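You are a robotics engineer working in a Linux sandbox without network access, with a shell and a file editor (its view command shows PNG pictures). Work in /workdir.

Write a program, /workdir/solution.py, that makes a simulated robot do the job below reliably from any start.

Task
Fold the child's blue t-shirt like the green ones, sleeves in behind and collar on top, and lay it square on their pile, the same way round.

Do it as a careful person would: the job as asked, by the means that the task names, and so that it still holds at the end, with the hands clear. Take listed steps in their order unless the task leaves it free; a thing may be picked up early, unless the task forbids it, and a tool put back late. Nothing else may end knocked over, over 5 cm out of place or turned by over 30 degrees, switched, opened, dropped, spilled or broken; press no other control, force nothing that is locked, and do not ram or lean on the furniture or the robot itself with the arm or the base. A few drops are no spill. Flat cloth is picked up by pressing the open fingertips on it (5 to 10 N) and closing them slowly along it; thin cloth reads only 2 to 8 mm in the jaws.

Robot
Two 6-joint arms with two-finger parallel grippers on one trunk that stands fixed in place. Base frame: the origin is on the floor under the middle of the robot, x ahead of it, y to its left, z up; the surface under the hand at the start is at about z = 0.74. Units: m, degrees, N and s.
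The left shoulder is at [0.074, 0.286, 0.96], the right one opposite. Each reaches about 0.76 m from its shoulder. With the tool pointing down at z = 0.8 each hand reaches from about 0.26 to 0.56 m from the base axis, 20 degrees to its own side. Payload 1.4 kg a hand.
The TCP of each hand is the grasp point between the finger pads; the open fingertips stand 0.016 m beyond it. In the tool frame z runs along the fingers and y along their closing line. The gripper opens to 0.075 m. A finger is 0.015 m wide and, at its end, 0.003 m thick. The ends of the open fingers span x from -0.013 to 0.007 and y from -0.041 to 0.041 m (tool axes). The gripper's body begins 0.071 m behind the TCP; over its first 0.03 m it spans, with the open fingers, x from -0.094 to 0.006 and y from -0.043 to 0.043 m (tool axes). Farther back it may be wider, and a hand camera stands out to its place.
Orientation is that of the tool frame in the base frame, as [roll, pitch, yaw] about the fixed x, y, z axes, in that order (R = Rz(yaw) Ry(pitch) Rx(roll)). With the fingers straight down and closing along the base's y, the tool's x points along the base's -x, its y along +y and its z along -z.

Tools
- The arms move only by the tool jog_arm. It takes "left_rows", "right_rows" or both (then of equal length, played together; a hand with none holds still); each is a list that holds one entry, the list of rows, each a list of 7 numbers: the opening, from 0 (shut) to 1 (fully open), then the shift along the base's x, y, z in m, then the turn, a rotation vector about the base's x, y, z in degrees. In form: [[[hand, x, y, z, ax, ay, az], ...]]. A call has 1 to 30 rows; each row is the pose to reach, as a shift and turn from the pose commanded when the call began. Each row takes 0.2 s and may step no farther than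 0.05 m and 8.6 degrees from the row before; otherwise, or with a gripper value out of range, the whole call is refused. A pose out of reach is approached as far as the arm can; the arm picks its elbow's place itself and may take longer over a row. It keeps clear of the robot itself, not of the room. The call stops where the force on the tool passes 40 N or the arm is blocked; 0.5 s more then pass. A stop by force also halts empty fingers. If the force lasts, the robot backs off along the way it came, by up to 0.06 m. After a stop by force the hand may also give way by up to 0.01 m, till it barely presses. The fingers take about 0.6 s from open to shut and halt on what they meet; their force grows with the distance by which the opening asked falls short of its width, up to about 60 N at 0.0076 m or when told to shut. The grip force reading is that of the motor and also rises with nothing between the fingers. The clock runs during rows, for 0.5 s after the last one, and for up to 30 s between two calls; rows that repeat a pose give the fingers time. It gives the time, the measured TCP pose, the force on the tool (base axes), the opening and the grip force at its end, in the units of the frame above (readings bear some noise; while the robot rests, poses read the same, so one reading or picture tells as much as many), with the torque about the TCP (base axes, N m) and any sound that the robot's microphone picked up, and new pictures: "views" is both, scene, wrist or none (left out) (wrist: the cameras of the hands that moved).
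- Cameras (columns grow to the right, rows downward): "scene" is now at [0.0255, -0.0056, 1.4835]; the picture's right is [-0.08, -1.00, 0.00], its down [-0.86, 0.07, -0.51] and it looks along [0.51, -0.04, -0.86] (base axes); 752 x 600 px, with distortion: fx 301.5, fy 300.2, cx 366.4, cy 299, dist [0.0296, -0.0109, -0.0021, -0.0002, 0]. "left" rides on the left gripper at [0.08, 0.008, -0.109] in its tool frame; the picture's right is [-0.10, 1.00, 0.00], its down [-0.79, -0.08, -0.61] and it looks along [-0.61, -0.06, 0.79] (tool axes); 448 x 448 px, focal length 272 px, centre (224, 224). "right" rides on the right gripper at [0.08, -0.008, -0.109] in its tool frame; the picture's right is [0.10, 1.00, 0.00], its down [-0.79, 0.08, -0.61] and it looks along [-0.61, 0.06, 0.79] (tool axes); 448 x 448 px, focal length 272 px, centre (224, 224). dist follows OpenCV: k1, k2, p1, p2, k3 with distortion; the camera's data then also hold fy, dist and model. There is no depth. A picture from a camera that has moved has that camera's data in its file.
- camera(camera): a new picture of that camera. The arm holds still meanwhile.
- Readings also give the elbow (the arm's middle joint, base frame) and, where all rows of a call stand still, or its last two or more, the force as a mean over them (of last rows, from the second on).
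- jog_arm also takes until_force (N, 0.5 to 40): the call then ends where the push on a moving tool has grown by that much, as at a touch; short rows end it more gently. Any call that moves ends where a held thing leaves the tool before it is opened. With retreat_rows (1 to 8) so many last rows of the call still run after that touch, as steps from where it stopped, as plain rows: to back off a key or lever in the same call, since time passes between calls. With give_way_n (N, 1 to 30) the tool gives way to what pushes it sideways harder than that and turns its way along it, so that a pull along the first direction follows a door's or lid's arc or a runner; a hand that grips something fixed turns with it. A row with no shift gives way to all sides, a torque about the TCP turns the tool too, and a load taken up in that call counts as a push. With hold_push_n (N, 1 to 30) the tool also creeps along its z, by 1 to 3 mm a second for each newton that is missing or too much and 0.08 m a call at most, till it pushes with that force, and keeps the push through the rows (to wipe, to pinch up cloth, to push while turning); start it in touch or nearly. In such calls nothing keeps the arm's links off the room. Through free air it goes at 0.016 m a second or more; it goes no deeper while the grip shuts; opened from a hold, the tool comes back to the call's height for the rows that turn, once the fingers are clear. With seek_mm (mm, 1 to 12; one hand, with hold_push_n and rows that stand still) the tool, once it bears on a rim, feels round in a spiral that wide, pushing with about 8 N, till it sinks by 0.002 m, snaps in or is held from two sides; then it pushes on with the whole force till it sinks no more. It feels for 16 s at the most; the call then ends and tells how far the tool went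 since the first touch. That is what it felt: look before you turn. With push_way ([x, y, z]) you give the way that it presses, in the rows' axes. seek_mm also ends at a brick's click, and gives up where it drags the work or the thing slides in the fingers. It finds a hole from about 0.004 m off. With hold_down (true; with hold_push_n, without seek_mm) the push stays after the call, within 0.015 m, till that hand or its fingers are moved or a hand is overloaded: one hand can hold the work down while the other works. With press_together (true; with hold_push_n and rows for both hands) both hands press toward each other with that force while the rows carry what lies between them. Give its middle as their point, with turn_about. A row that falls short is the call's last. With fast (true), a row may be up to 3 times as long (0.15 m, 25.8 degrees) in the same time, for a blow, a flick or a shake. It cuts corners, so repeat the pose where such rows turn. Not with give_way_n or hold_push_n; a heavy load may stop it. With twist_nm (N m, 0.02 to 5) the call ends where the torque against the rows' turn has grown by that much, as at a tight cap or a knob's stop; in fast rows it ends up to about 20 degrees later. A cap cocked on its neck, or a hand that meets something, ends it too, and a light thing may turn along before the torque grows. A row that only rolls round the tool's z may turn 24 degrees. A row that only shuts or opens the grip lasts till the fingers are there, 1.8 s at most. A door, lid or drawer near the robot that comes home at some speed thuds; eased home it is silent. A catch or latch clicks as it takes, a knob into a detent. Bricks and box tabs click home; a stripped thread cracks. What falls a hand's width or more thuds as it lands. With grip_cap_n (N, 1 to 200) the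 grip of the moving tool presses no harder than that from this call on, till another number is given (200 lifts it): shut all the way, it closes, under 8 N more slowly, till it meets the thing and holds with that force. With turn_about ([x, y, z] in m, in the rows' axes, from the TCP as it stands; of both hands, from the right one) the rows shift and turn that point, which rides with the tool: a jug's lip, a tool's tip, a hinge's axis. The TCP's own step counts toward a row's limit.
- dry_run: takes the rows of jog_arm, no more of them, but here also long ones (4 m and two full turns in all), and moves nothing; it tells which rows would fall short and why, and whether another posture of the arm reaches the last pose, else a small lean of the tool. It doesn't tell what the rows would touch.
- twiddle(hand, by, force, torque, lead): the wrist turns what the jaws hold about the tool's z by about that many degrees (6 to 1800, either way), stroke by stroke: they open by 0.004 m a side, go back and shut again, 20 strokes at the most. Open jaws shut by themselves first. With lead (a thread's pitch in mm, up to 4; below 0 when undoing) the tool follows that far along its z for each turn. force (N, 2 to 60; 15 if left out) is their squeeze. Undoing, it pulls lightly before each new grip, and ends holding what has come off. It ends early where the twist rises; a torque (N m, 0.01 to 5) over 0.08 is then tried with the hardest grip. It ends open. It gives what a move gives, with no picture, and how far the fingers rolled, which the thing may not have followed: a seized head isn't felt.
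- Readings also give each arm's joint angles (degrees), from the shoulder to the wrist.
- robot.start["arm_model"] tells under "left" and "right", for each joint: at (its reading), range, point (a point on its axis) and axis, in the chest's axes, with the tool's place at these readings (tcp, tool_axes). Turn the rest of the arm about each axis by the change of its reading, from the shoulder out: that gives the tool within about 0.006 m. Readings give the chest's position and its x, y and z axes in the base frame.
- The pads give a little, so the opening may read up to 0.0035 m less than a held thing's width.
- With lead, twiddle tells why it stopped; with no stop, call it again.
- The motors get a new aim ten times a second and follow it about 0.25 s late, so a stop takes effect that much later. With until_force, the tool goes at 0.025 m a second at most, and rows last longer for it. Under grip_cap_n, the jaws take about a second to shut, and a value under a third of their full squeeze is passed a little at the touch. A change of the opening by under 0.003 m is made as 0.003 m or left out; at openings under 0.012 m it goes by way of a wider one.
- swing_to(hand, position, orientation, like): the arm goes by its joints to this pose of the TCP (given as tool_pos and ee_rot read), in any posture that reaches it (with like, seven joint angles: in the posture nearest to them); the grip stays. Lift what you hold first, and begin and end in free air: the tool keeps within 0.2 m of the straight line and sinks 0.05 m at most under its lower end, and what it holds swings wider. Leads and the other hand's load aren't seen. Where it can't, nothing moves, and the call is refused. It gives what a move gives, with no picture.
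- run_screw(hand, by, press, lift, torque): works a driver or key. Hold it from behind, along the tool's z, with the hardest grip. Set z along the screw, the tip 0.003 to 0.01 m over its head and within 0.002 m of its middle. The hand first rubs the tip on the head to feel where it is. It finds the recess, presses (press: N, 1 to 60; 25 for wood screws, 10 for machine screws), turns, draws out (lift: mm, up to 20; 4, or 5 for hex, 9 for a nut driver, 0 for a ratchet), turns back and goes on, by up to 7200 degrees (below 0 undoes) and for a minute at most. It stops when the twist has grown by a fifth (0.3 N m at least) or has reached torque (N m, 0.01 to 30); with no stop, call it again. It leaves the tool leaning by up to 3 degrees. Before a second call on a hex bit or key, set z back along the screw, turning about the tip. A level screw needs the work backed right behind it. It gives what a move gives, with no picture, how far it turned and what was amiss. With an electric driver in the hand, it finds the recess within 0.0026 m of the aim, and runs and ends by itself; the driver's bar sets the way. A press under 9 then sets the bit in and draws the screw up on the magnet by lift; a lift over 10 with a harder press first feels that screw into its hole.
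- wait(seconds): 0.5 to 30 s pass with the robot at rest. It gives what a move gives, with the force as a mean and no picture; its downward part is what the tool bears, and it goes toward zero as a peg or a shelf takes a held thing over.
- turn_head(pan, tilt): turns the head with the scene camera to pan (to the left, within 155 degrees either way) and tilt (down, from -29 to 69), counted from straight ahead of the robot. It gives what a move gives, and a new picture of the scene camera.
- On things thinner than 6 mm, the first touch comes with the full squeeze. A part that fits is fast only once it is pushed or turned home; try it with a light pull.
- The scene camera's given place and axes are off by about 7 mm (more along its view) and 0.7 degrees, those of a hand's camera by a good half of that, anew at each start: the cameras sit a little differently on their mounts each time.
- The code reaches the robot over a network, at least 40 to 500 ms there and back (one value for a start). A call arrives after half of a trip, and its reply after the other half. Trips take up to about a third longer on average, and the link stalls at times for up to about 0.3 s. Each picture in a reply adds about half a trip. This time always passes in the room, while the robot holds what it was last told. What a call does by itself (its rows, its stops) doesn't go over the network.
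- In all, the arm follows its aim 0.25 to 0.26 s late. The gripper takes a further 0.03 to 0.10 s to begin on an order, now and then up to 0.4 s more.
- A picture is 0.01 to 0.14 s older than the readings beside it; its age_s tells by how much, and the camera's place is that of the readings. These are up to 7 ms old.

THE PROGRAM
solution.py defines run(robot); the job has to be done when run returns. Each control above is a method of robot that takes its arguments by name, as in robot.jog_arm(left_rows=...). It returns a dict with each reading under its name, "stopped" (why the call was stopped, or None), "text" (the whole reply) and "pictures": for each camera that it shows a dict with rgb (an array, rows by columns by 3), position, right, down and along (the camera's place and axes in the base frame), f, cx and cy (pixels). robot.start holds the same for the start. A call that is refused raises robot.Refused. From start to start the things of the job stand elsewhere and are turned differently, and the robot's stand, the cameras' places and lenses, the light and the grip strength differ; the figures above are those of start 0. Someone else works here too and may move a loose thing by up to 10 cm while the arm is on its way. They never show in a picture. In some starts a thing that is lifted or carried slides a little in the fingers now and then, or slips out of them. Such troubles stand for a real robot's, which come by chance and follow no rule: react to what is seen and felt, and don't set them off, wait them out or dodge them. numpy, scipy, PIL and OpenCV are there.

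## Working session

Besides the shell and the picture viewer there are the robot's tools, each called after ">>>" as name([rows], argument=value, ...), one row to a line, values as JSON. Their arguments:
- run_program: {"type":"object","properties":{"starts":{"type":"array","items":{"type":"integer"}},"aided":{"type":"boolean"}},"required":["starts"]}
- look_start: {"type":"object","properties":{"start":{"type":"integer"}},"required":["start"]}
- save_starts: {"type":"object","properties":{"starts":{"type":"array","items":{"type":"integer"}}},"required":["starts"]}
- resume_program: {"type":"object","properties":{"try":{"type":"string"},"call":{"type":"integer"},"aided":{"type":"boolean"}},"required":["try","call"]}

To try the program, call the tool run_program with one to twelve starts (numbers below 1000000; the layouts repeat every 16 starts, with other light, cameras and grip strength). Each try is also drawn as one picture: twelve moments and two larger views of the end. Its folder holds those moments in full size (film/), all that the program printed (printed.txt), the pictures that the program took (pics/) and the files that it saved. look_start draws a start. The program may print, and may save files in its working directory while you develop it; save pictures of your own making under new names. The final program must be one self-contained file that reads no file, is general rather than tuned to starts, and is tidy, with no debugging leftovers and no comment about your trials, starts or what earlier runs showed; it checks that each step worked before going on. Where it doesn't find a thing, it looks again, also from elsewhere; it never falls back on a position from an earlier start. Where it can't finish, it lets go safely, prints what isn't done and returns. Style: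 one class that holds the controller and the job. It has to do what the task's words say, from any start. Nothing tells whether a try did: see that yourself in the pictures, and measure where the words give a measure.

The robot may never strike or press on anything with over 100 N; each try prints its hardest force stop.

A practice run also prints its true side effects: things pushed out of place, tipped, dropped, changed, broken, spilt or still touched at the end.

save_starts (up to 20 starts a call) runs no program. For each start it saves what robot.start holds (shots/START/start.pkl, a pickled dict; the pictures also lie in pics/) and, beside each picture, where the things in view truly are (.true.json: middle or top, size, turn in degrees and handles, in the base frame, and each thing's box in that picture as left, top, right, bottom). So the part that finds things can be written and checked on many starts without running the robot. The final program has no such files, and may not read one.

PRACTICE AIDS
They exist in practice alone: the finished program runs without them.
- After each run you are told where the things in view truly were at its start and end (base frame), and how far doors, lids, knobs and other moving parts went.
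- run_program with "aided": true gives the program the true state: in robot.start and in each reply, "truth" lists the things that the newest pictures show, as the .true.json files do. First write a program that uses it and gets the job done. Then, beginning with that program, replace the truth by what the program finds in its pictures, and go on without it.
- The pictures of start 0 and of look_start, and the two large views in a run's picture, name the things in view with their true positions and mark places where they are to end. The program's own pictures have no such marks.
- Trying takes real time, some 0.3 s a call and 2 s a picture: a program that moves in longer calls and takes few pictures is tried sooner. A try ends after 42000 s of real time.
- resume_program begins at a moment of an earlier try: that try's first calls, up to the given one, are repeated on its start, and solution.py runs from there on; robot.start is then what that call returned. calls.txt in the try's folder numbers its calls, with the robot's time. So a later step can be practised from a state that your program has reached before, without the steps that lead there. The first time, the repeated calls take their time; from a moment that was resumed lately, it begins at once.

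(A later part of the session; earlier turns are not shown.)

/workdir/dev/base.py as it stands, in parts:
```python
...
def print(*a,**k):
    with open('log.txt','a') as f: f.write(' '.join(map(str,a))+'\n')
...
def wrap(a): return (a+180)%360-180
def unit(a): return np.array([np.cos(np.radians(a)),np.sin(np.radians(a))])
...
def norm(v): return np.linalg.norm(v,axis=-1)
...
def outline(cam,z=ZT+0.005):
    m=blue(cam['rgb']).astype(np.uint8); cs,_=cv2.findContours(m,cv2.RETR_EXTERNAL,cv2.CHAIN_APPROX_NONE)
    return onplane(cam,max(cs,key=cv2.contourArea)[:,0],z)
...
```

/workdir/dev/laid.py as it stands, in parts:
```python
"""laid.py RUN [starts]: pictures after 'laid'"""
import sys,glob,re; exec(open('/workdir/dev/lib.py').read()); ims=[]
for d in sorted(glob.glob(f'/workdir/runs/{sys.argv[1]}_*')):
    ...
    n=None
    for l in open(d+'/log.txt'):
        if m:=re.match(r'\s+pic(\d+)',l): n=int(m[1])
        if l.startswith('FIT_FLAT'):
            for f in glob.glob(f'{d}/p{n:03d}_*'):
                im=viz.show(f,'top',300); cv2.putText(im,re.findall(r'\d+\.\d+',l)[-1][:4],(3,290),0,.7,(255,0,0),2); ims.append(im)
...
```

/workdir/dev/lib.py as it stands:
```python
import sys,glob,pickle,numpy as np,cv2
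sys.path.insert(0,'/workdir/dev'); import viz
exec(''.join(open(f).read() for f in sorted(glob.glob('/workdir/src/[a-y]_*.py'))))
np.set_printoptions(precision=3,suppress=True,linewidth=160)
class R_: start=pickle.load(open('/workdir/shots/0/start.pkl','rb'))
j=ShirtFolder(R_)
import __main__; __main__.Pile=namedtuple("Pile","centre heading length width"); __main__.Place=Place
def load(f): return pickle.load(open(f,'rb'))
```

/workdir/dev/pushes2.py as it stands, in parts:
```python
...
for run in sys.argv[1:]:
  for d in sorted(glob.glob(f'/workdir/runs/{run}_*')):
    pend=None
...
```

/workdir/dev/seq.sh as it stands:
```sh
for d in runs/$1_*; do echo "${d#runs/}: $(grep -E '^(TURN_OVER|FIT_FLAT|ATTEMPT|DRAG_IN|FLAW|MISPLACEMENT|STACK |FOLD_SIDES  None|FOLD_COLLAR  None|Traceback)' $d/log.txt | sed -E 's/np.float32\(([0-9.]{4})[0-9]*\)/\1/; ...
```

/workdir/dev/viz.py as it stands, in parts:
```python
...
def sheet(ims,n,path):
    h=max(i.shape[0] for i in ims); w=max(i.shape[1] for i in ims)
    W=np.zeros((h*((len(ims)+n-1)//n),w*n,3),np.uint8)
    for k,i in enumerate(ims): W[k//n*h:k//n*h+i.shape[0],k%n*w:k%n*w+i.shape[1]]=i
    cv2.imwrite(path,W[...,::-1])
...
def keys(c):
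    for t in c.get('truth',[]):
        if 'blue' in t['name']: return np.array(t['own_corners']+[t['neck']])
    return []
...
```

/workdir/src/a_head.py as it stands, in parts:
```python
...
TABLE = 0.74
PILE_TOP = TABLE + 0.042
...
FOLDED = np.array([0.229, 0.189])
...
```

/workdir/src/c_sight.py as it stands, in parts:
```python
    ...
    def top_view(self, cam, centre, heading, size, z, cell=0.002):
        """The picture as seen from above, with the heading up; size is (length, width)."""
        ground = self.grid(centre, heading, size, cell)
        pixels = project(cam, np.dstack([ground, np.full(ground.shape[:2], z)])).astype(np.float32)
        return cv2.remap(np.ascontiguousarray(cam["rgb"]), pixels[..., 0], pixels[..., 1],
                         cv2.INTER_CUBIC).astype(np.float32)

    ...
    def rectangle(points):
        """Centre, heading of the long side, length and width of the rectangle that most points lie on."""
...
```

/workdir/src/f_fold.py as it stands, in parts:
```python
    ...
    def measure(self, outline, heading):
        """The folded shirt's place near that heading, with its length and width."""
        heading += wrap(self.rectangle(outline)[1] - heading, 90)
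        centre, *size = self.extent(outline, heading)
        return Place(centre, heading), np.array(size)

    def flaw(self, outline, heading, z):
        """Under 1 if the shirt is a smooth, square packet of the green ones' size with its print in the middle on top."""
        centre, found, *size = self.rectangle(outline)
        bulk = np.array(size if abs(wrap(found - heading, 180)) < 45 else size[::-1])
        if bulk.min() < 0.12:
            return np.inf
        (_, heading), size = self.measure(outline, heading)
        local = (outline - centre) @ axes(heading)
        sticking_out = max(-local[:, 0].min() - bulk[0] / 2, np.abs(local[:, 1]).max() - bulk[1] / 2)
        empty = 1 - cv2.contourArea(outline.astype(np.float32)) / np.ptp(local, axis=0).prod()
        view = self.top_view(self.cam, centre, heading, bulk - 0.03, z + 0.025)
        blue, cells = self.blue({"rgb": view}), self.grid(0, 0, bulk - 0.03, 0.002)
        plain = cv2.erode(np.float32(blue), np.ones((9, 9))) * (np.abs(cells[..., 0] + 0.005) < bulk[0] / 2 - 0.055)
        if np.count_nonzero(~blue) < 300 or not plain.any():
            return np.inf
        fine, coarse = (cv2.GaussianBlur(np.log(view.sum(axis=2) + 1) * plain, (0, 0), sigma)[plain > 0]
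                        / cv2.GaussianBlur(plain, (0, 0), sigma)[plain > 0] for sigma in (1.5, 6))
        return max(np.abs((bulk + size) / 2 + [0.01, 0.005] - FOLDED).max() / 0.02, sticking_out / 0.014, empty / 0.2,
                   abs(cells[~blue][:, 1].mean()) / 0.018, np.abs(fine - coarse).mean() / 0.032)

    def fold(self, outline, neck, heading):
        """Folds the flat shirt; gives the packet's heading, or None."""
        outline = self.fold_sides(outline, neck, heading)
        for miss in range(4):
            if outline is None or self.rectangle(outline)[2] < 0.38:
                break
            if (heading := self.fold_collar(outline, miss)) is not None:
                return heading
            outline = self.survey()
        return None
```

View /workdir/tmp/r.png

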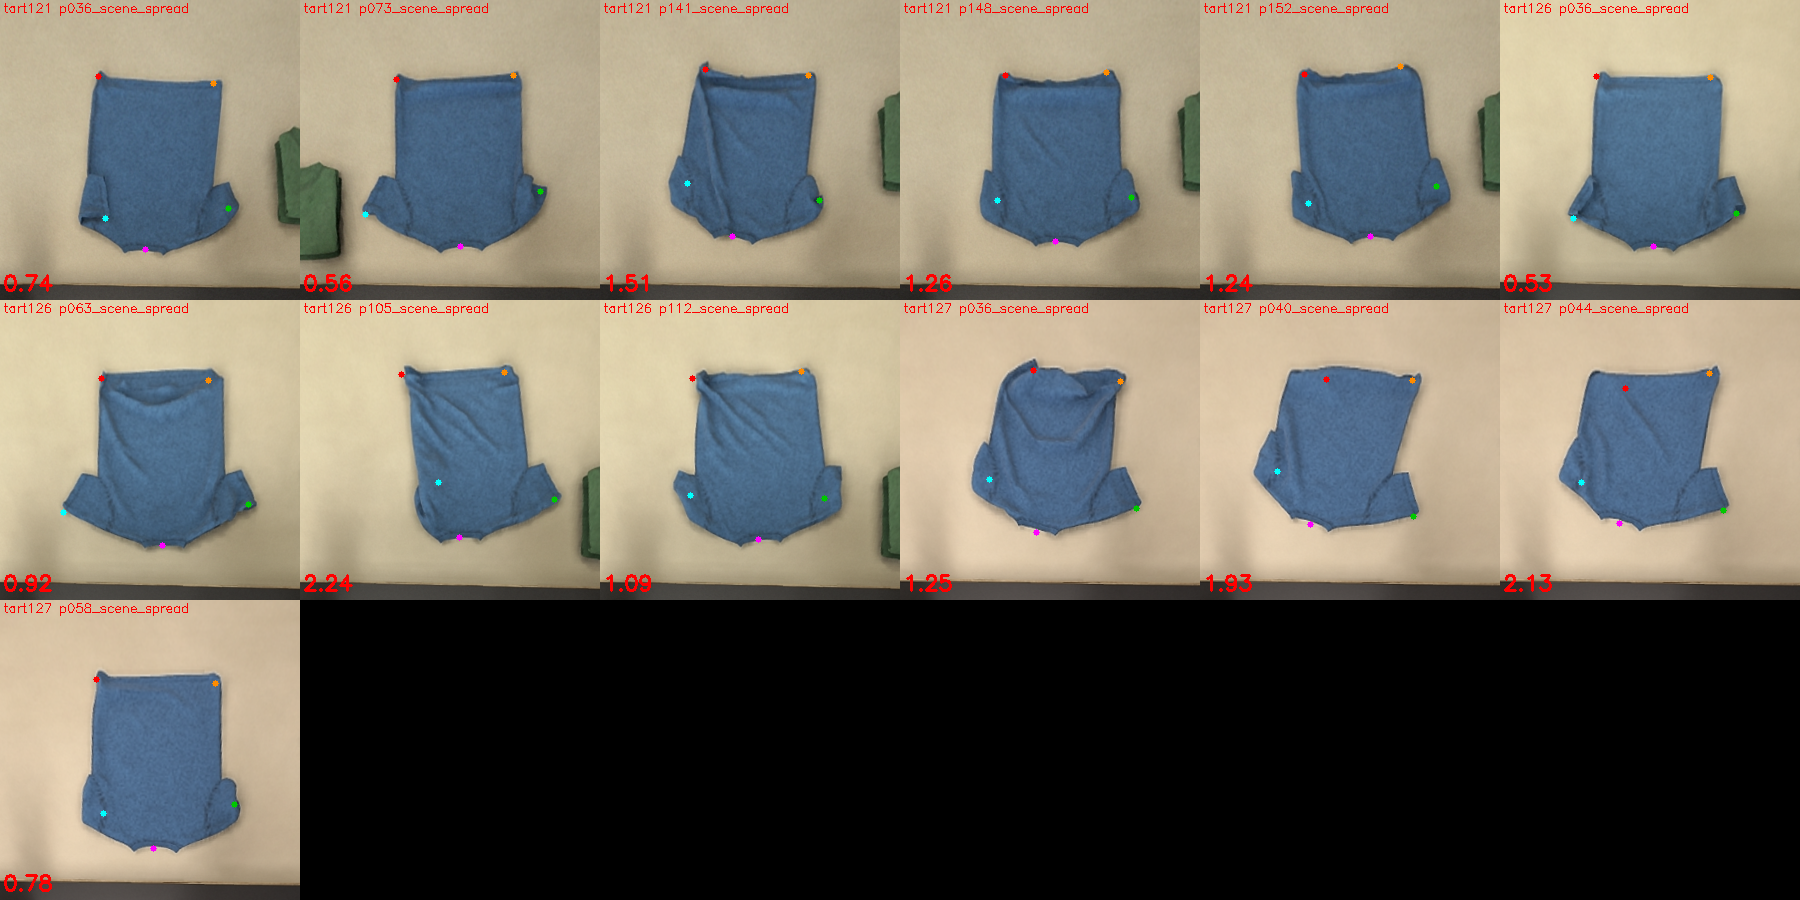

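```bash
cd /workdir; du -sh runs shots tmp; for r in $(ls runs | cut -c1-3 | uniq); do echo -n "$r:$(du -smc runs/${r}_* | tail -1 | cut -f1) "; done; echo
cat > dev/parts.py <<'E'
"""parts.py RUNS: the flaw's parts on table and pile, with sheets"""
import sys,glob,re,inspect; exec(open('/workdir/dev/lib.py').read()); ims=[]
import textwrap
s=open('/workdir/src/f_fold.py').read(); s=textwrap.dedent(s[s.index('    def flaw'):s.index('    def fold(')])
s=s[:s.index('    return max(np.abs')]+'    return np.r_[((bulk + size) / 2 + [0.01, 0.005] - FOLDED)*1000, sticking_out*1000, empty*100, cells[~blue][:, 1].mean()*1000, np.abs(fine - coarse).mean()*1000]\n'
exec(s.replace('def flaw','def parts'))
for run in sys.argv[1:]:
  for d in sorted(glob.glob(f'/workdir/runs/{run}_*')):
    n=None; st=False
    for l in open(d+'/log.txt'):
        if m:=re.match(r'\s+pic(\d+)',l): n=int(m[1])
        if l.startswith('STACK  True'): st=True
        if l.startswith('FOLD_COLLAR'): st=False
        if l.startswith('FLAW') and st is not None:
            for f in glob.glob(f'{d}/p{n:03d}_*'):
                c=j.cam=load(f); z=PILE_TOP if st else TABLE; O=j.outline(c,z+(0.012 if st else 0.018)); h=-78*c['origin'][1]
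                p=parts(j,O,h,z); print(d[-12:],n,'pile ' if st else 'table',np.round(p),round(float(j.flaw(O,h,z)),2))
                ctr=j.rectangle(O)[0]; im=np.ascontiguousarray(j.top_view(c,ctr,0,(0.33,0.33),z+0.012,0.0015).clip(0,255).astype(np.uint8)); cv2.putText(im,d[-12:].replace('start','')+' %.2f'%j.flaw(O,h,z),(3,12),0,.5,(255,0,0),1)
                for k,col in zip(viz.keys(c),viz.COL): cv2.circle(im,tuple(((0.165-(k[:2]-ctr))/0.0015).astype(int)[::-1].tolist()),3,col,-1)
                ims.append(im)
            if st: st=None
viz.sheet(ims,8,'/workdir/tmp/r.png')
E
echo "len wid stick empty print wrinkle"; python dev/parts.py 042 046 052
```

```text
5.0G	runs
57M	shots
75M	tmp
003:8 004:12 005:82 006:60 007:199 008:2 009:8 010:13 011:8 012:7 013:8 014:8 015:7 016:8 017:6 018:6 019:6 020:10 021:7 022:8 023:8 024:4 025:7 026:7 027:18 028:5 029:5 030:8 031:8 032:3 033:231 034:264 035:316 036:21 037:28 038:12 039:65 040:483 041:5 042:789 043:521 044:78 045:68 046:561 047:12 048:4 049:4 050:4 051:107 052:684 053:246 
len wid stick empty print wrinkle
/042_start80 47 table [-8. -7.  6. 16. 13. 19.] 0.81
/042_start80 58 pile  [-11.   5.   4.  10.  16.  18.] 0.89
/042_start81 64 table [-20.  -8.  13.  14.  -4.  24.] 1.01
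/042_start81 124 table [-12.  28.   5.  15.  10.  15.] 1.42
/042_start82 47 table [-8. 11.  4.  9.  6. 21.] 0.65
/042_start82 56 pile  [-8. 14.  3. 10.  6. 19.] 0.69
/042_start83 49 table [ 0. -7.  6. 13.  4. 25.] 0.79
/042_start83 56 pile  [-4. -5.  3.  9.  4. 28.] 0.89
/042_start84 52 table [-5.  8.  5. 11. -4. 18.] 0.57
/042_start84 59 pile  [-3. 14.  4. 12.  1. 16.] 0.7
/042_start85 76 table [-21.   0.   8.  10.  10.  33.] 1.07
/042_start86 47 table [ 3. 10.  7. 16. -4. 28.] 0.88
/042_start86 54 pile  [-5. 13.  4. 11. -2. 26.] 0.8
/042_start88 47 table [-1.  9.  7. 11.  3. 15.] 0.57
/042_start88 54 pile  [-1. 14.  6. 11.  4. 16.] 0.7
/042_start89 51 table [-3.  9.  5. 21. 12. 40.] 1.25
/042_start89 82 table [-11.  20.  31.  26.   9.  22.] 2.19
/042_start89 101 pile  [-25.  18.  11.  32.   9.  38.] 1.6
/042_start93 67 table [-6.  8.  3. 10. -7. 24.] 0.76
/042_start93 124 table [-8. 12.  6. 13. -1. 19.] 0.63
/042_start93 131 pile  [-8. 22. 12. 16. -0. 21.] 1.11
/042_start94 65 table [-2. -0.  4. 11. 13. 30.] 0.95
/042_start94 76 pile  [-0.  8.  3. 10.  9. 17.] 0.53
/042_start95 47 table [ 7.  9.  6. 13.  8. 25.] 0.79
/042_start95 54 pile  [-1. 14.  9. 13.  9. 24.] 0.76
046_start101 60 table [ 3. 16.  4. 11. -1. 20.] 0.78
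046_start101 67 pile  [-8. 21.  7. 13.  3. 19.] 1.03
046_start103 47 table [-0.  2.  4. 10.  8. 23.] 0.71
046_start103 54 pile  [ 0. 10.  3.  9.  9. 19.] 0.59
046_start106 47 table [-11.   9.   9.  13.  -2.  15.] 0.63
046_start106 54 pile  [-12.  16.   4.  10.   1.  16.] 0.79
046_start107 71 table [ 5. 26.  6. 14. 21. 20.] 1.29
046_start107 78 pile  [ 5. 34.  7. 13. 25. 20.] 1.68
046_start108 47 table [-7.  5.  5. 14.  0. 23.] 0.71
046_start108 54 pile  [-8.  7.  4. 11.  3. 17.] 0.54
046_start109 49 table [ 4. -0. 23. 18. -4. 27.] 1.67
046_start109 56 pile  [-6.  7. 21. 16. -5. 24.] 1.51
046_start113 75 table [ 95.  61.  11.  20. -81.  35.] 4.77
046_start117 67 table [-8.  5.  4. 13. -3. 37.] 1.17
046_start117 74 pile  [-6. 10.  5. 15. -0. 38.] 1.18
/046_start96 47 table [-2.  9. 17. 16. -3. 18.] 1.23
/046_start96 54 pile  [-5.  8. 12. 14. -2. 19.] 0.84
/046_start97 77 table inf inf
/046_start98 47 table [-11.  20.   4.  17.  -4.  17.] 0.98
/046_start98 54 pile  [ 3. 24.  5.  9.  1. 21.] 1.19
/046_start99 49 table [-6.  6. 12. 17.  5. 19.] 0.87
/046_start99 56 pile  [-5. 15. 12. 16.  3. 18.] 0.83
052_start118 57 pile  [-10.  21.   3.  12. -10.  32.] 1.07
052_start118 176 pile  [-1. 29. 14. 16.  7. 29.] 1.46
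052_start121 47 table [-7. 20.  3. 10.  1. 20.] 1.0
052_start121 54 pile  [-9. 31.  8. 13.  3. 15.] 1.53
052_start121 84 table [-1.  8.  3. 11. 15. 25.] 0.81
052_start121 91 pile  [-2. 17.  4.  9. 13. 22.] 0.84
052_start121 163 table [-0.  1. 18. 21. -1. 24.] 1.26
052_start121 170 pile  [-13.  10.  15.  14.  -1.  23.] 1.08
052_start123 58 pile  [-13.  16.  13.  15. -19.  23.] 1.04
052_start123 140 pile  [-14.  15.  12.  14.  -2.  23.] 0.83
052_start124 115 pile  [-8. 18. 12. 13. -3. 19.] 0.91
052_start125 145 pile  [-19.   6.   6.  13.   1.  22.] 0.97
052_start126 47 table [-1. 27. 10. 17. 20. 26.] 1.35
052_start126 74 table [-3. 11.  9. 14. 13. 17.] 0.73
052_start126 81 pile  [-13.  20.   6.  23.  14.  22.] 1.16
052_start126 123 table [-7. -4.  3. 11.  2. 29.] 0.91
052_start126 130 pile  [-8.  2.  8. 12.  3. 25.] 0.78
052_start127 69 table [-12. -13.   5.  13.   8.  23.] 0.72
052_start127 76 pile  [-15.  -0.   6.  10.   7.  20.] 0.77
052_start127 180 pile  [ 2. 19. 11. 15. -4. 18.] 0.93
052_start131 162 pile  [-11.   9.  13.  14.  -1.  32.] 1.01
```

View /workdir/tmp/r.png

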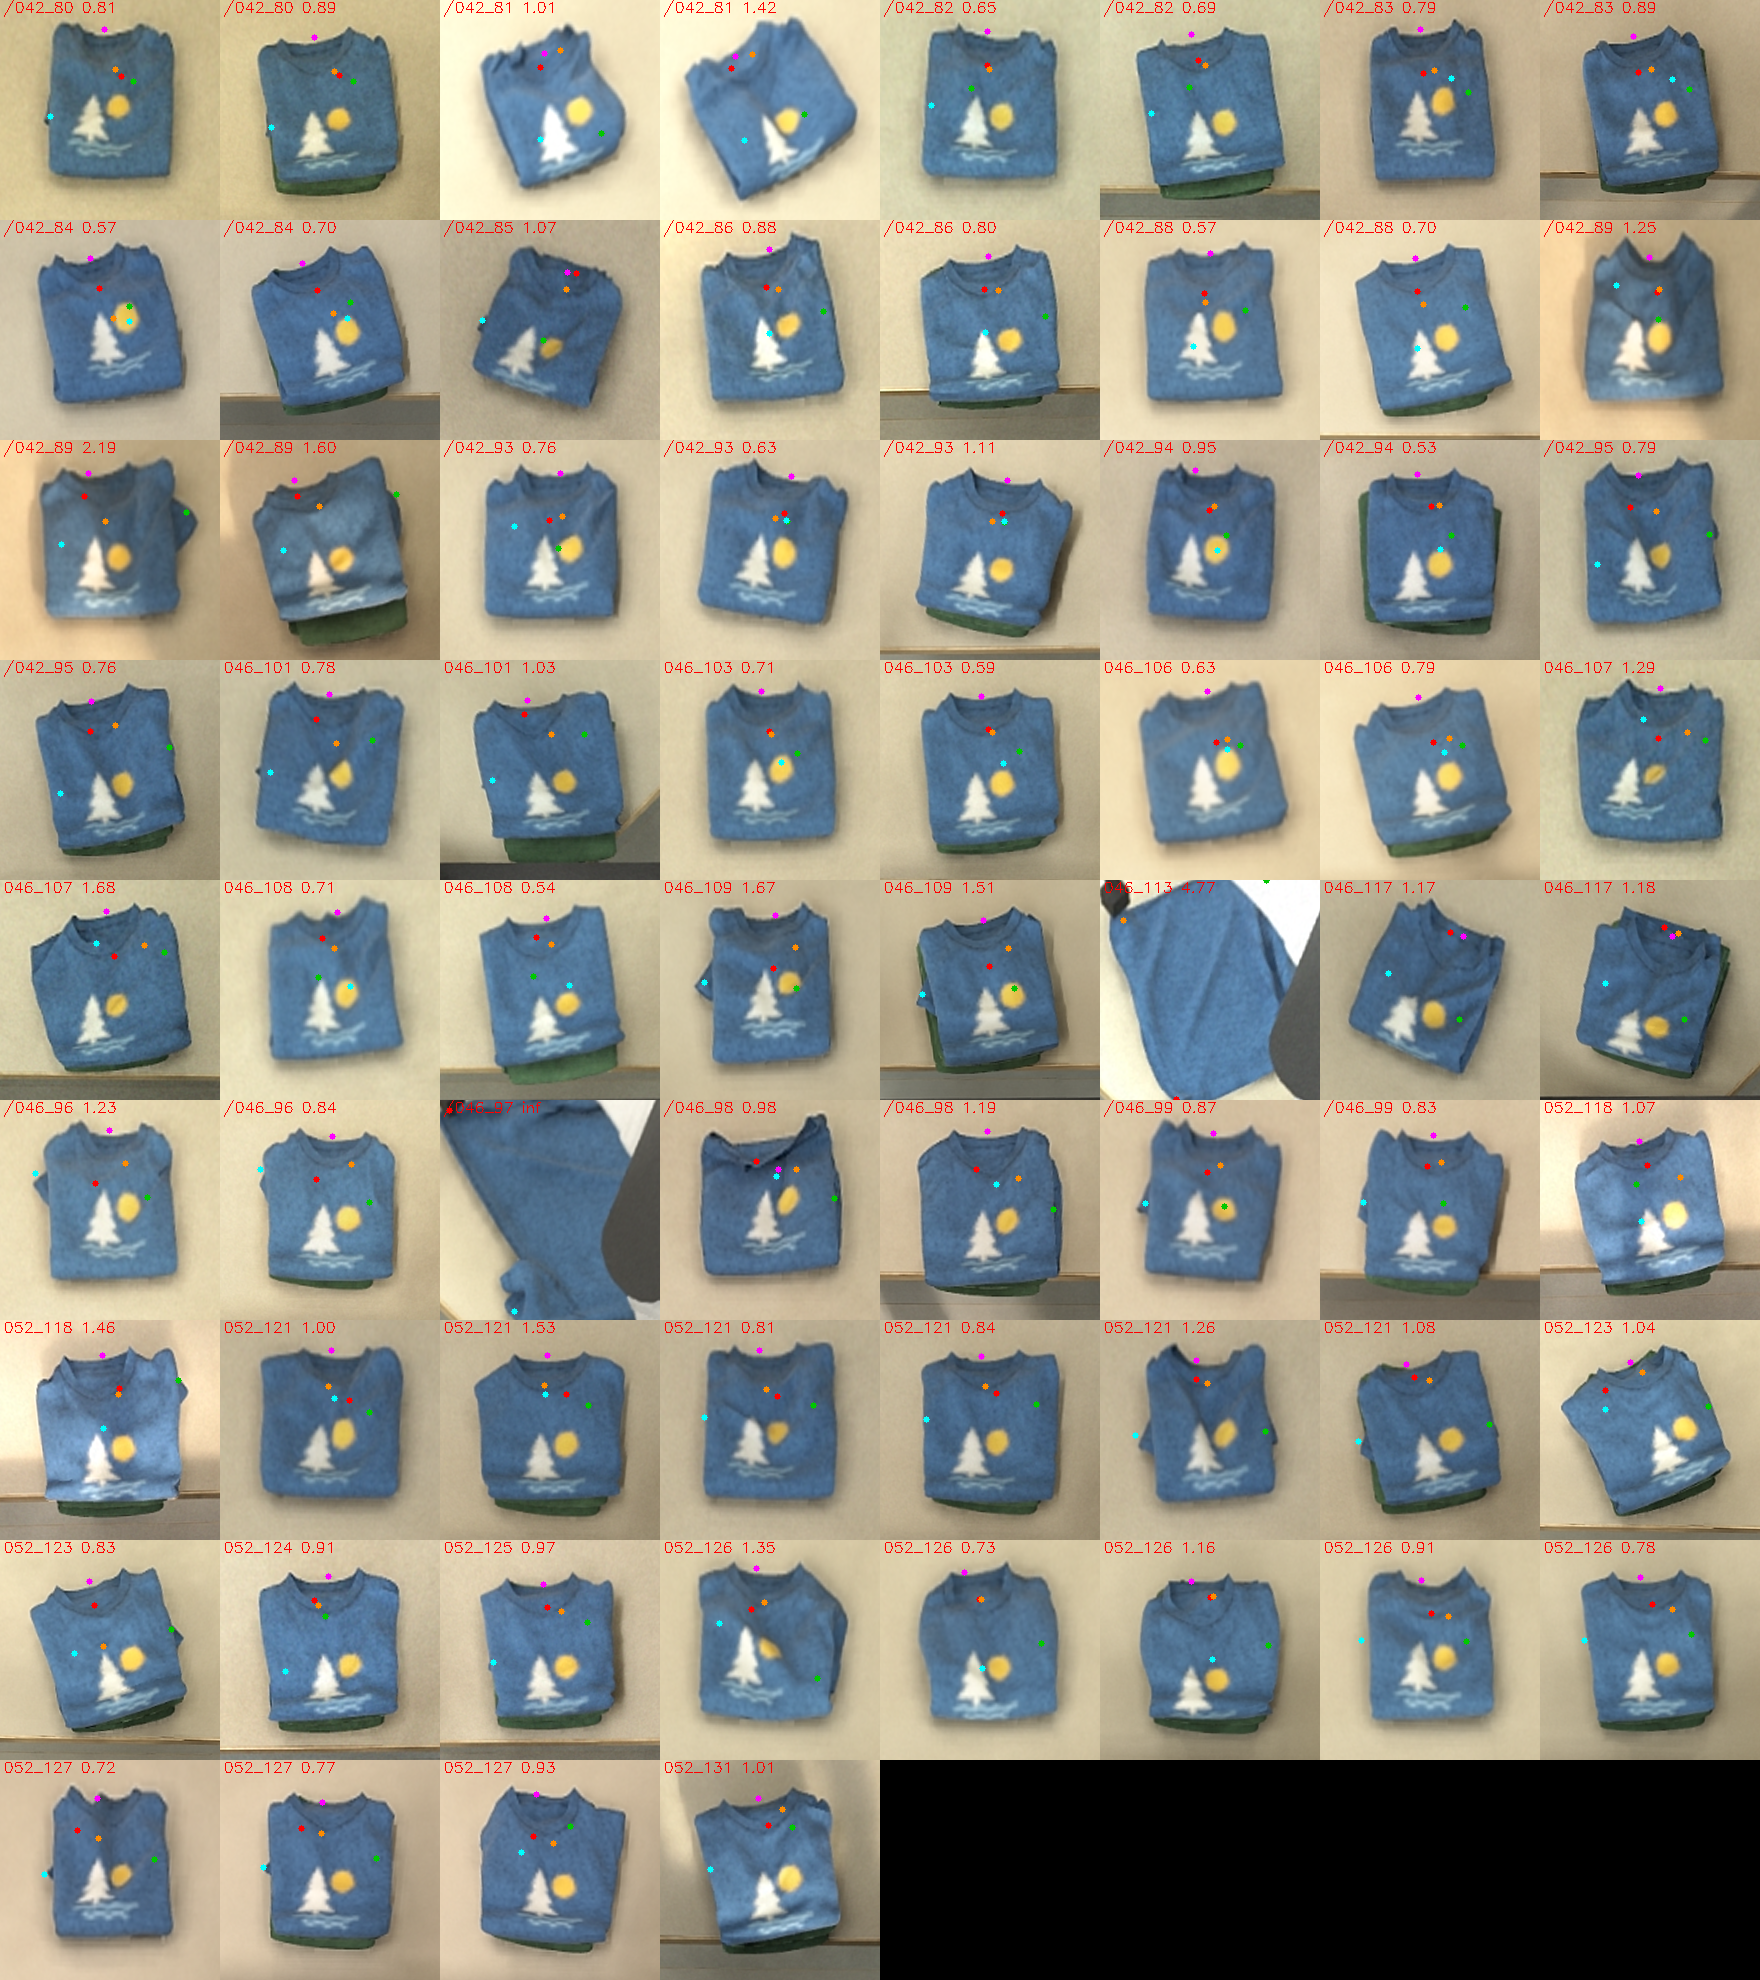

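```bash
cd /workdir; rm -f runs/00[5-7]_*/p*.pkl runs/053_*/p*.pkl runs/051_*/p*.pkl runs/03[3-5]_*/p*.pkl; du -sh runs; cat > dev/size.py <<'E'
import sys,glob,re; exec(open('/workdir/dev/lib.py').read()); first=True
for run in sys.argv[1:]:
  for d in sorted(glob.glob(f'/workdir/runs/{run}_*')):
    n=None; st=False
    for l in open(d+'/log.txt'):
        if m:=re.match(r'\s+pic(\d+)',l): n=int(m[1])
        if l.startswith('STACK  True'):
            for f in glob.glob(f'{d}/p{n:03d}_*'):
                c=j.cam=load(f); O=j.outline(c,PILE_TOP+0.012); h=-78*c['origin'][1]
                B=[t for t in c['truth'] if 'blue' in t['name']][0]
                if first: print(B); first=False
                C=np.array(B['corners'])[:,:2]; e=np.roll(C,-1,0)-C; k=int(abs(e[0]@unit(h))<abs(e[1]@unit(h))); T=np.array([norm(e[k]),norm(e[1-k])])
                centre, found, *size = j.rectangle(O); bulk = np.array(size if abs(wrap(found - h, 180)) < 45 else size[::-1]); _,size=j.measure(O,h)
                print(d[-12:],'true',np.round((T-FOLDED)*1e3),np.round(norm(e)*1e3),'bulk',np.round((bulk-FOLDED)*1e3),'extent',np.round((size-FOLDED)*1e3),'mine',np.round(((bulk+size)/2+[.01,.005]-FOLDED)*1e3),B['top_z'],B['lies_open'])
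E
python dev/size.py 042 046 052
```

```text
3.7G	runs
{'name': 'blue t-shirt', 'centre': [0.37, 0.006, 0.795], 'corners': [[0.293, -0.095, 0.791], [0.489, -0.067, 0.794], [0.467, 0.11, 0.791], [0.269, 0.075, 0.799]], 'top_z': 0.818, 'own_corners': [[0.428, -0.01, 0.787], [0.434, -0.003, 0.792], [0.419, -0.031, 0.791], [0.35, 0.092, 0.783]], 'lies_open': 0.28, 'neck': [0.485, 0.028, 0.783]}
/042_start80 true [-31. -11.] [198. 178. 201. 172.] bulk [-29.  -5.] extent [-12.   5.] mine [-11.   5.] 0.818 0.28
/042_start82 true [-33.   3.] [196. 192. 195. 195.] bulk [-28.   4.] extent [-8. 14.] mine [-8. 14.] 0.817 0.29
/042_start83 true [-22. -30.] [207. 159. 204. 170.] bulk [-23. -14.] extent [-5. -5.] mine [-4. -5.] 0.817 0.26
/042_start84 true [-23. -11.] [206. 178. 180. 186.] bulk [-25.   4.] extent [-2. 14.] mine [-3. 14.] 0.819 0.28
/042_start86 true [-25.  -1.] [204. 188. 186. 189.] bulk [-26.   3.] extent [-4. 13.] mine [-5. 13.] 0.817 0.29
/042_start88 true [-31.  -0.] [198. 189. 199. 199.] bulk [-20.   2.] extent [-1. 15.] mine [-1. 14.] 0.817 0.29
/042_start89 true [-30.   8.] [199. 197. 178. 186.] bulk [-54.   3.] extent [-16.  23.] mine [-25.  18.] 0.817 0.29
/042_start93 true [-43.  15.] [204. 186. 184. 188.] bulk [-27.   4.] extent [-9. 30.] mine [-8. 22.] 0.816 0.29
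/042_start94 true [-34. -14.] [195. 175. 209. 173.] bulk [-20.  -2.] extent [-1.  7.] mine [-0.  8.] 0.817 0.28
/042_start95 true [-38.   7.] [191. 196. 193. 189.] bulk [-21.   1.] extent [-1. 17.] mine [-1. 14.] 0.817 0.29
046_start101 true [-42.  -1.] [188. 187. 191. 201.] bulk [-29.  10.] extent [-6. 21.] mine [-8. 21.] 0.819 0.3
046_start103 true [-36.   1.] [193. 190. 202. 181.] bulk [-18.   1.] extent [-2.  9.] mine [ 0. 10.] 0.814 0.29
046_start106 true [-40.  -4.] [189. 185. 187. 193.] bulk [-30.   6.] extent [-13.  16.] mine [-12.  16.] 0.818 0.29
046_start107 true [-40.  20.] [189. 209. 196. 192.] bulk [-13.  22.] extent [ 3. 35.] mine [ 5. 34.] 0.821 0.32
046_start108 true [-46.  -7.] [183. 182. 194. 192.] bulk [-28.  -4.] extent [-7.  7.] mine [-8.  7.] 0.815 0.27
046_start109 true [-33. -22.] [196. 167. 201. 170.] bulk [-24. -13.] extent [-8. 16.] mine [-6.  7.] 0.817 0.27
046_start117 true [-18. -44.] [145. 211. 172. 208.] bulk [-22.  -1.] extent [-9. 10.] mine [-6. 10.] 0.822 0.27
/046_start96 true [-42.  -4.] [187. 185. 184. 185.] bulk [-25.  -6.] extent [-4. 12.] mine [-5.  8.] 0.817 0.28
/046_start98 true [-23.   2.] [206. 191. 193. 195.] bulk [-14.  14.] extent [-0. 24.] mine [ 3. 24.] 0.821 0.31
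/046_start99 true [-27.  -6.] [183. 202. 165. 195.] bulk [-24.  -3.] extent [-6. 23.] mine [-5. 15.] 0.815 0.28
052_start118 true [-40.   1.] [189. 190. 185. 184.] bulk [-30.  11.] extent [-10.  22.] mine [-10.  21.] 0.816 0.29
052_start118 true [-28.   9.] [201. 198. 179. 197.] bulk [-21.  12.] extent [-0. 36.] mine [-1. 29.] 0.824 0.3
052_start121 true [-41.  30.] [188. 219. 175. 195.] bulk [-27.  16.] extent [-11.  36.] mine [-9. 31.] 0.814 0.31
052_start121 true [-29.  10.] [200. 199. 200. 188.] bulk [-20.   6.] extent [-5. 17.] mine [-2. 17.] 0.819 0.29
052_start121 true [-34. -23.] [195. 166. 186. 170.] bulk [-30.  -6.] extent [-16.  17.] mine [-13.  10.] 0.816 0.26
052_start123 true [-46.   8.] [183. 197. 176. 179.] bulk [-33.  -0.] extent [-14.  22.] mine [-13.  16.] 0.82 0.28
052_start123 true [-40.   7.] [189. 196. 186. 187.] bulk [-34.   0.] extent [-15.  19.] mine [-14.  15.] 0.818 0.28
052_start124 true [-39.   9.] [190. 198. 191. 192.] bulk [-27.   3.] extent [-8. 23.] mine [-8. 18.] 0.816 0.28
052_start125 true [-42.   9.] [187. 198. 179. 171.] bulk [-39.  -6.] extent [-20.   9.] mine [-19.   6.] 0.819 0.26
052_start126 true [-31. -18.] [198. 171. 171. 184.] bulk [-31.   8.] extent [-14.  22.] mine [-13.  20.] 0.82 0.28
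052_start126 true [-41.   4.] [188. 193. 196. 176.] bulk [-28. -11.] extent [-7.  5.] mine [-8.  2.] 0.816 0.27
052_start127 true [-51.  -3.] [178. 186. 198. 168.] bulk [-33. -12.] extent [-18.   2.] mine [-15.  -0.] 0.819 0.27
052_start127 true [-29.   6.] [195. 200. 184. 197.] bulk [-19.   5.] extent [ 3. 23.] mine [ 2. 19.] 0.821 0.3
052_start131 true [-53.   8.] [176. 197. 192. 178.] bulk [-30.  -7.] extent [-11.  15.] mine [-11.   9.] 0.816 0.27
```

```bash
cd /workdir; python dev/viz.py 6 330 'runs/052_start118/p*turn_over*' 'runs/052_start124/p*turn_over*' 'runs/052_start131/p*turn_over*'; grep -E "plan |pinch<hang.* w[0-9]\.|FIT_FLAT|TURN_OVER|truth|tighten|pinch<draw_near.* w[0-9]\." runs/052_start118/log.txt | sed -n '/pic77 /,/pic110 /p' | sed -E 's/\[\(\[.*//; s/t=[0-9.]+ w=[0-9]+//' | uniq -f1 | cut -c1-170
```

```text
   pic77 truth [[0.46, 0.078, 0.744], [0.469, -0.147, 0.747], [0.641, -0.206, 0.741], [0.651, 0.178, 0.752], [0.565, -0.063, 0.746]] 0.6 0.784 
   plan [0.462 0.094] [ 0.468 -0.168] True [0, 1] [0.016, 0.021]
pinch<hang  |l [0.472 0.086 0.744] e[13 -6 12] F[ 2 -2  2] w2.2 |r [ 0.477 -0.159  0.743] e[14  5 10] F[0 0 2] w3.0
tighten<hang  |l [0.388 0.126 1.189] e[  0 -10  -1] F[ 1 -1  3] w2.2 |r [ 0.387 -0.126  1.187] e[-1  9 -3] F[1 3 1] w2.9
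   pic79 truth [[0.395, 0.11, 1.191], [0.386, -0.117, 1.203], [0.365, -0.135, 0.846], [0.391, 0.147, 0.847], [0.37, -0.02, 0.771]] 0.15 1.215 []
TURN_OVER  laid
   pic80 truth [[0.724, 0.096, 0.752], [0.72, -0.111, 0.746], [0.373, -0.125, 0.752], [0.406, 0.2, 0.748], [0.311, -0.011, 0.742]] 0.8 0.776 
FIT_FLAT  (([0.326, 0.065]), -12.18221826307042, np.float32(2.7012382))
pinch<draw_near  |l [0.699 0.119 0.754] e[20 -7 28] F[0 0 3] w0.9
TURN_OVER  near
   pic83 truth [[0.711, 0.108, 0.747], [0.721, -0.098, 0.745], [0.375, -0.123, 0.752], [0.411, 0.203, 0.747], [0.315, -0.009, 0.742]] 0.79 0.777 
   plan [0.716 0.132] [ 0.732 -0.105] True [0, 1] [0.025, 0.014]
pinch<hang  |l [0.699 0.13  0.753] e[18 -6 27] F[ 8 -2  2] w2.1 |r [ 0.692 -0.117  0.746] e[13  5 20] F[2 1 2] w2.3
tighten<hang  |l [0.388 0.135 1.189] e[-1 -2 -1] F[ 2 -2  3] w2.0 |r [ 0.389 -0.134  1.189] e[ 0  3 -1] F[4 4 7] w2.3
tighten<hang  |l [0.388 0.144 1.188] e[  0 -10  -2] F[ 3 -5  5] w2.0 |r [ 0.388 -0.144  1.189] e[ 0 11 -1] F[-3  3 -4] w2.3
   pic86 truth [[0.401, 0.116, 1.179], [0.396, -0.104, 1.186], [0.33, -0.152, 0.894], [0.437, 0.142, 0.87], [0.367, -0.041, 0.81]] 0.18 1.2 []
TURN_OVER  laid
   pic87 truth [[0.74, 0.123, 0.75], [0.725, -0.101, 0.744], [0.399, -0.157, 0.751], [0.416, 0.193, 0.747], [0.326, -0.038, 0.742]] 0.89 0.766 
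FIT_FLAT  (([ 0.323, -0.031]), 4.0063279961270855, np.float32(2.1617982))
pinch<draw_near  |l [0.703 0.138 0.753] e[19 -6 27] F[ 1 -1  2] w2.3
TURN_OVER  near
   pic90 truth [[0.71, 0.131, 0.748], [0.724, -0.074, 0.744], [0.406, -0.152, 0.751], [0.422, 0.197, 0.747], [0.333, -0.034, 0.742]] 0.86 0.769 
   plan [0.713 0.155] [ 0.723 -0.123] True [0, 1] [0.024, 0.049]
pinch<hang  |l [0.703 0.149 0.752] e[17 -6 26] F[-5  1  4] w2.2 |r [ 0.692 -0.124  0.747] e[14  4 20] F[1 1 2] w2.3
tighten<hang  |l [0.389 0.146 1.189] e[ 0 -4 -1] F[ 2 -2  4] w2.2 |r [ 0.387 -0.144  1.189] e[-1  6 -1] F[3 3 5] w2.3
   pic93 truth [[0.401, 0.129, 1.183], [0.401, -0.082, 1.169], [0.343, -0.18, 0.949], [0.39, 0.152, 0.879], [0.361, -0.091, 0.85]] 0.2 1.207 []
TURN_OVER  laid
   pic94 truth [[0.728, 0.139, 0.751], [0.73, -0.083, 0.744], [0.428, -0.189, 0.751], [0.383, 0.164, 0.748], [0.337, -0.083, 0.743]] 0.9 0.765 
FIT_FLAT  (([ 0.333, -0.078]), 12.022094371348143, np.float32(1.9131413))
pinch<draw_near  |r [ 0.698 -0.139  0.747] e[15  3 20] F[0 0 2] w2.3
TURN_OVER  near
   pic97 truth [[0.735, 0.096, 0.751], [0.681, -0.124, 0.744], [0.424, -0.19, 0.751], [0.386, 0.163, 0.748], [0.337, -0.083, 0.742]] 0.83 0.776 
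   plan [0.734 0.113] [ 0.713 -0.136] True [0, 1] [0.017, 0.034]
pinch<hang  |l [0.696 0.118 0.753] e[17 -8 26] F[ 2 -1  3] w1.8 |r [ 0.696 -0.135  0.747] e[13  6 21] F[-1  0  1] w2.5
tighten<hang  |l [0.387 0.137 1.19 ] e[-1 -4  0] F[-2  1 -4] w1.8 |r [ 0.387 -0.137  1.188] e[-1  4 -2] F[-1  3  0] w2.3
   pic100 truth [[0.417, 0.116, 1.199], [0.375, -0.125, 1.185], [0.335, -0.135, 0.852], [0.433, 0.159, 0.879], [0.376, 0.011, 0.793]] 0.17 1.205 []
TURN_OVER  laid
   pic101 truth [[0.743, 0.098, 0.752], [0.699, -0.122, 0.744], [0.363, -0.104, 0.751], [0.465, 0.213, 0.741], [0.313, 0.031, 0.742]] 0.9 0.766 
FIT_FLAT  (([0.308, 0.034]), -5.88242858782836, np.float32(2.4484994))
   plan [0.714 0.144] [ 0.723 -0.136] True [0, 1] [0.054, 0.028]
pinch<hang  |l [0.701 0.136 0.753] e[18 -8 26] F[-1 -1  3] w2.0 |r [ 0.696 -0.135  0.746] e[14  5 20] F[-1  0  2] w2.6
tighten<hang  |l [0.388 0.145 1.188] e[ 0 -6 -2] F[ 4 -4  5] w2.0 |r [ 0.388 -0.144  1.189] e[ 0  6 -1] F[1 3 2] w2.6
   pic104 truth [[0.435, 0.106, 1.184], [0.394, -0.126, 1.182], [0.329, -0.115, 0.881], [0.41, 0.154, 0.919], [0.375, 0.032, 0.831]] 0.19 1.204 []
TURN_OVER  laid
   pic105 truth [[0.767, 0.118, 0.743], [0.72, -0.13, 0.747], [0.369, -0.123, 0.751], [0.484, 0.192, 0.741], [0.33, 0.035, 0.742]] 0.9 0.77 
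FIT_FLAT  (([0.324, 0.039]), -6.056235888041583, np.float32(1.8225881))
   plan [0.725 0.151] [ 0.697 -0.156] True [0, 1] [0.054, 0.035]
pinch<hang  |l [0.703 0.146 0.753] e[17 -9 27] F[-3  1  3] w2.3 |r [ 0.694 -0.143  0.746] e[15  6 20] F[4 0 2] w2.3
tighten<hang  |l [0.389 0.15  1.188] e[  0 -11  -2] F[ 0 -4 -1] w2.3 |r [ 0.388 -0.148  1.19 ] e[ 0 12  0] F[-4  0 -8] w2.5
   pic108 truth [[0.452, 0.113, 1.162], [0.405, -0.123, 1.194], [0.322, -0.121, 0.902], [0.402, 0.157, 0.944], [0.362, 0.039, 0.857]] 0.2 1.209 []
TURN_OVER  laid
   pic109 truth [[0.778, 0.106, 0.742], [0.736, -0.13, 0.754], [0.389, -0.129, 0.754], [0.487, 0.157, 0.741], [0.348, 0.035, 0.742]] 0.85 0.767 
```

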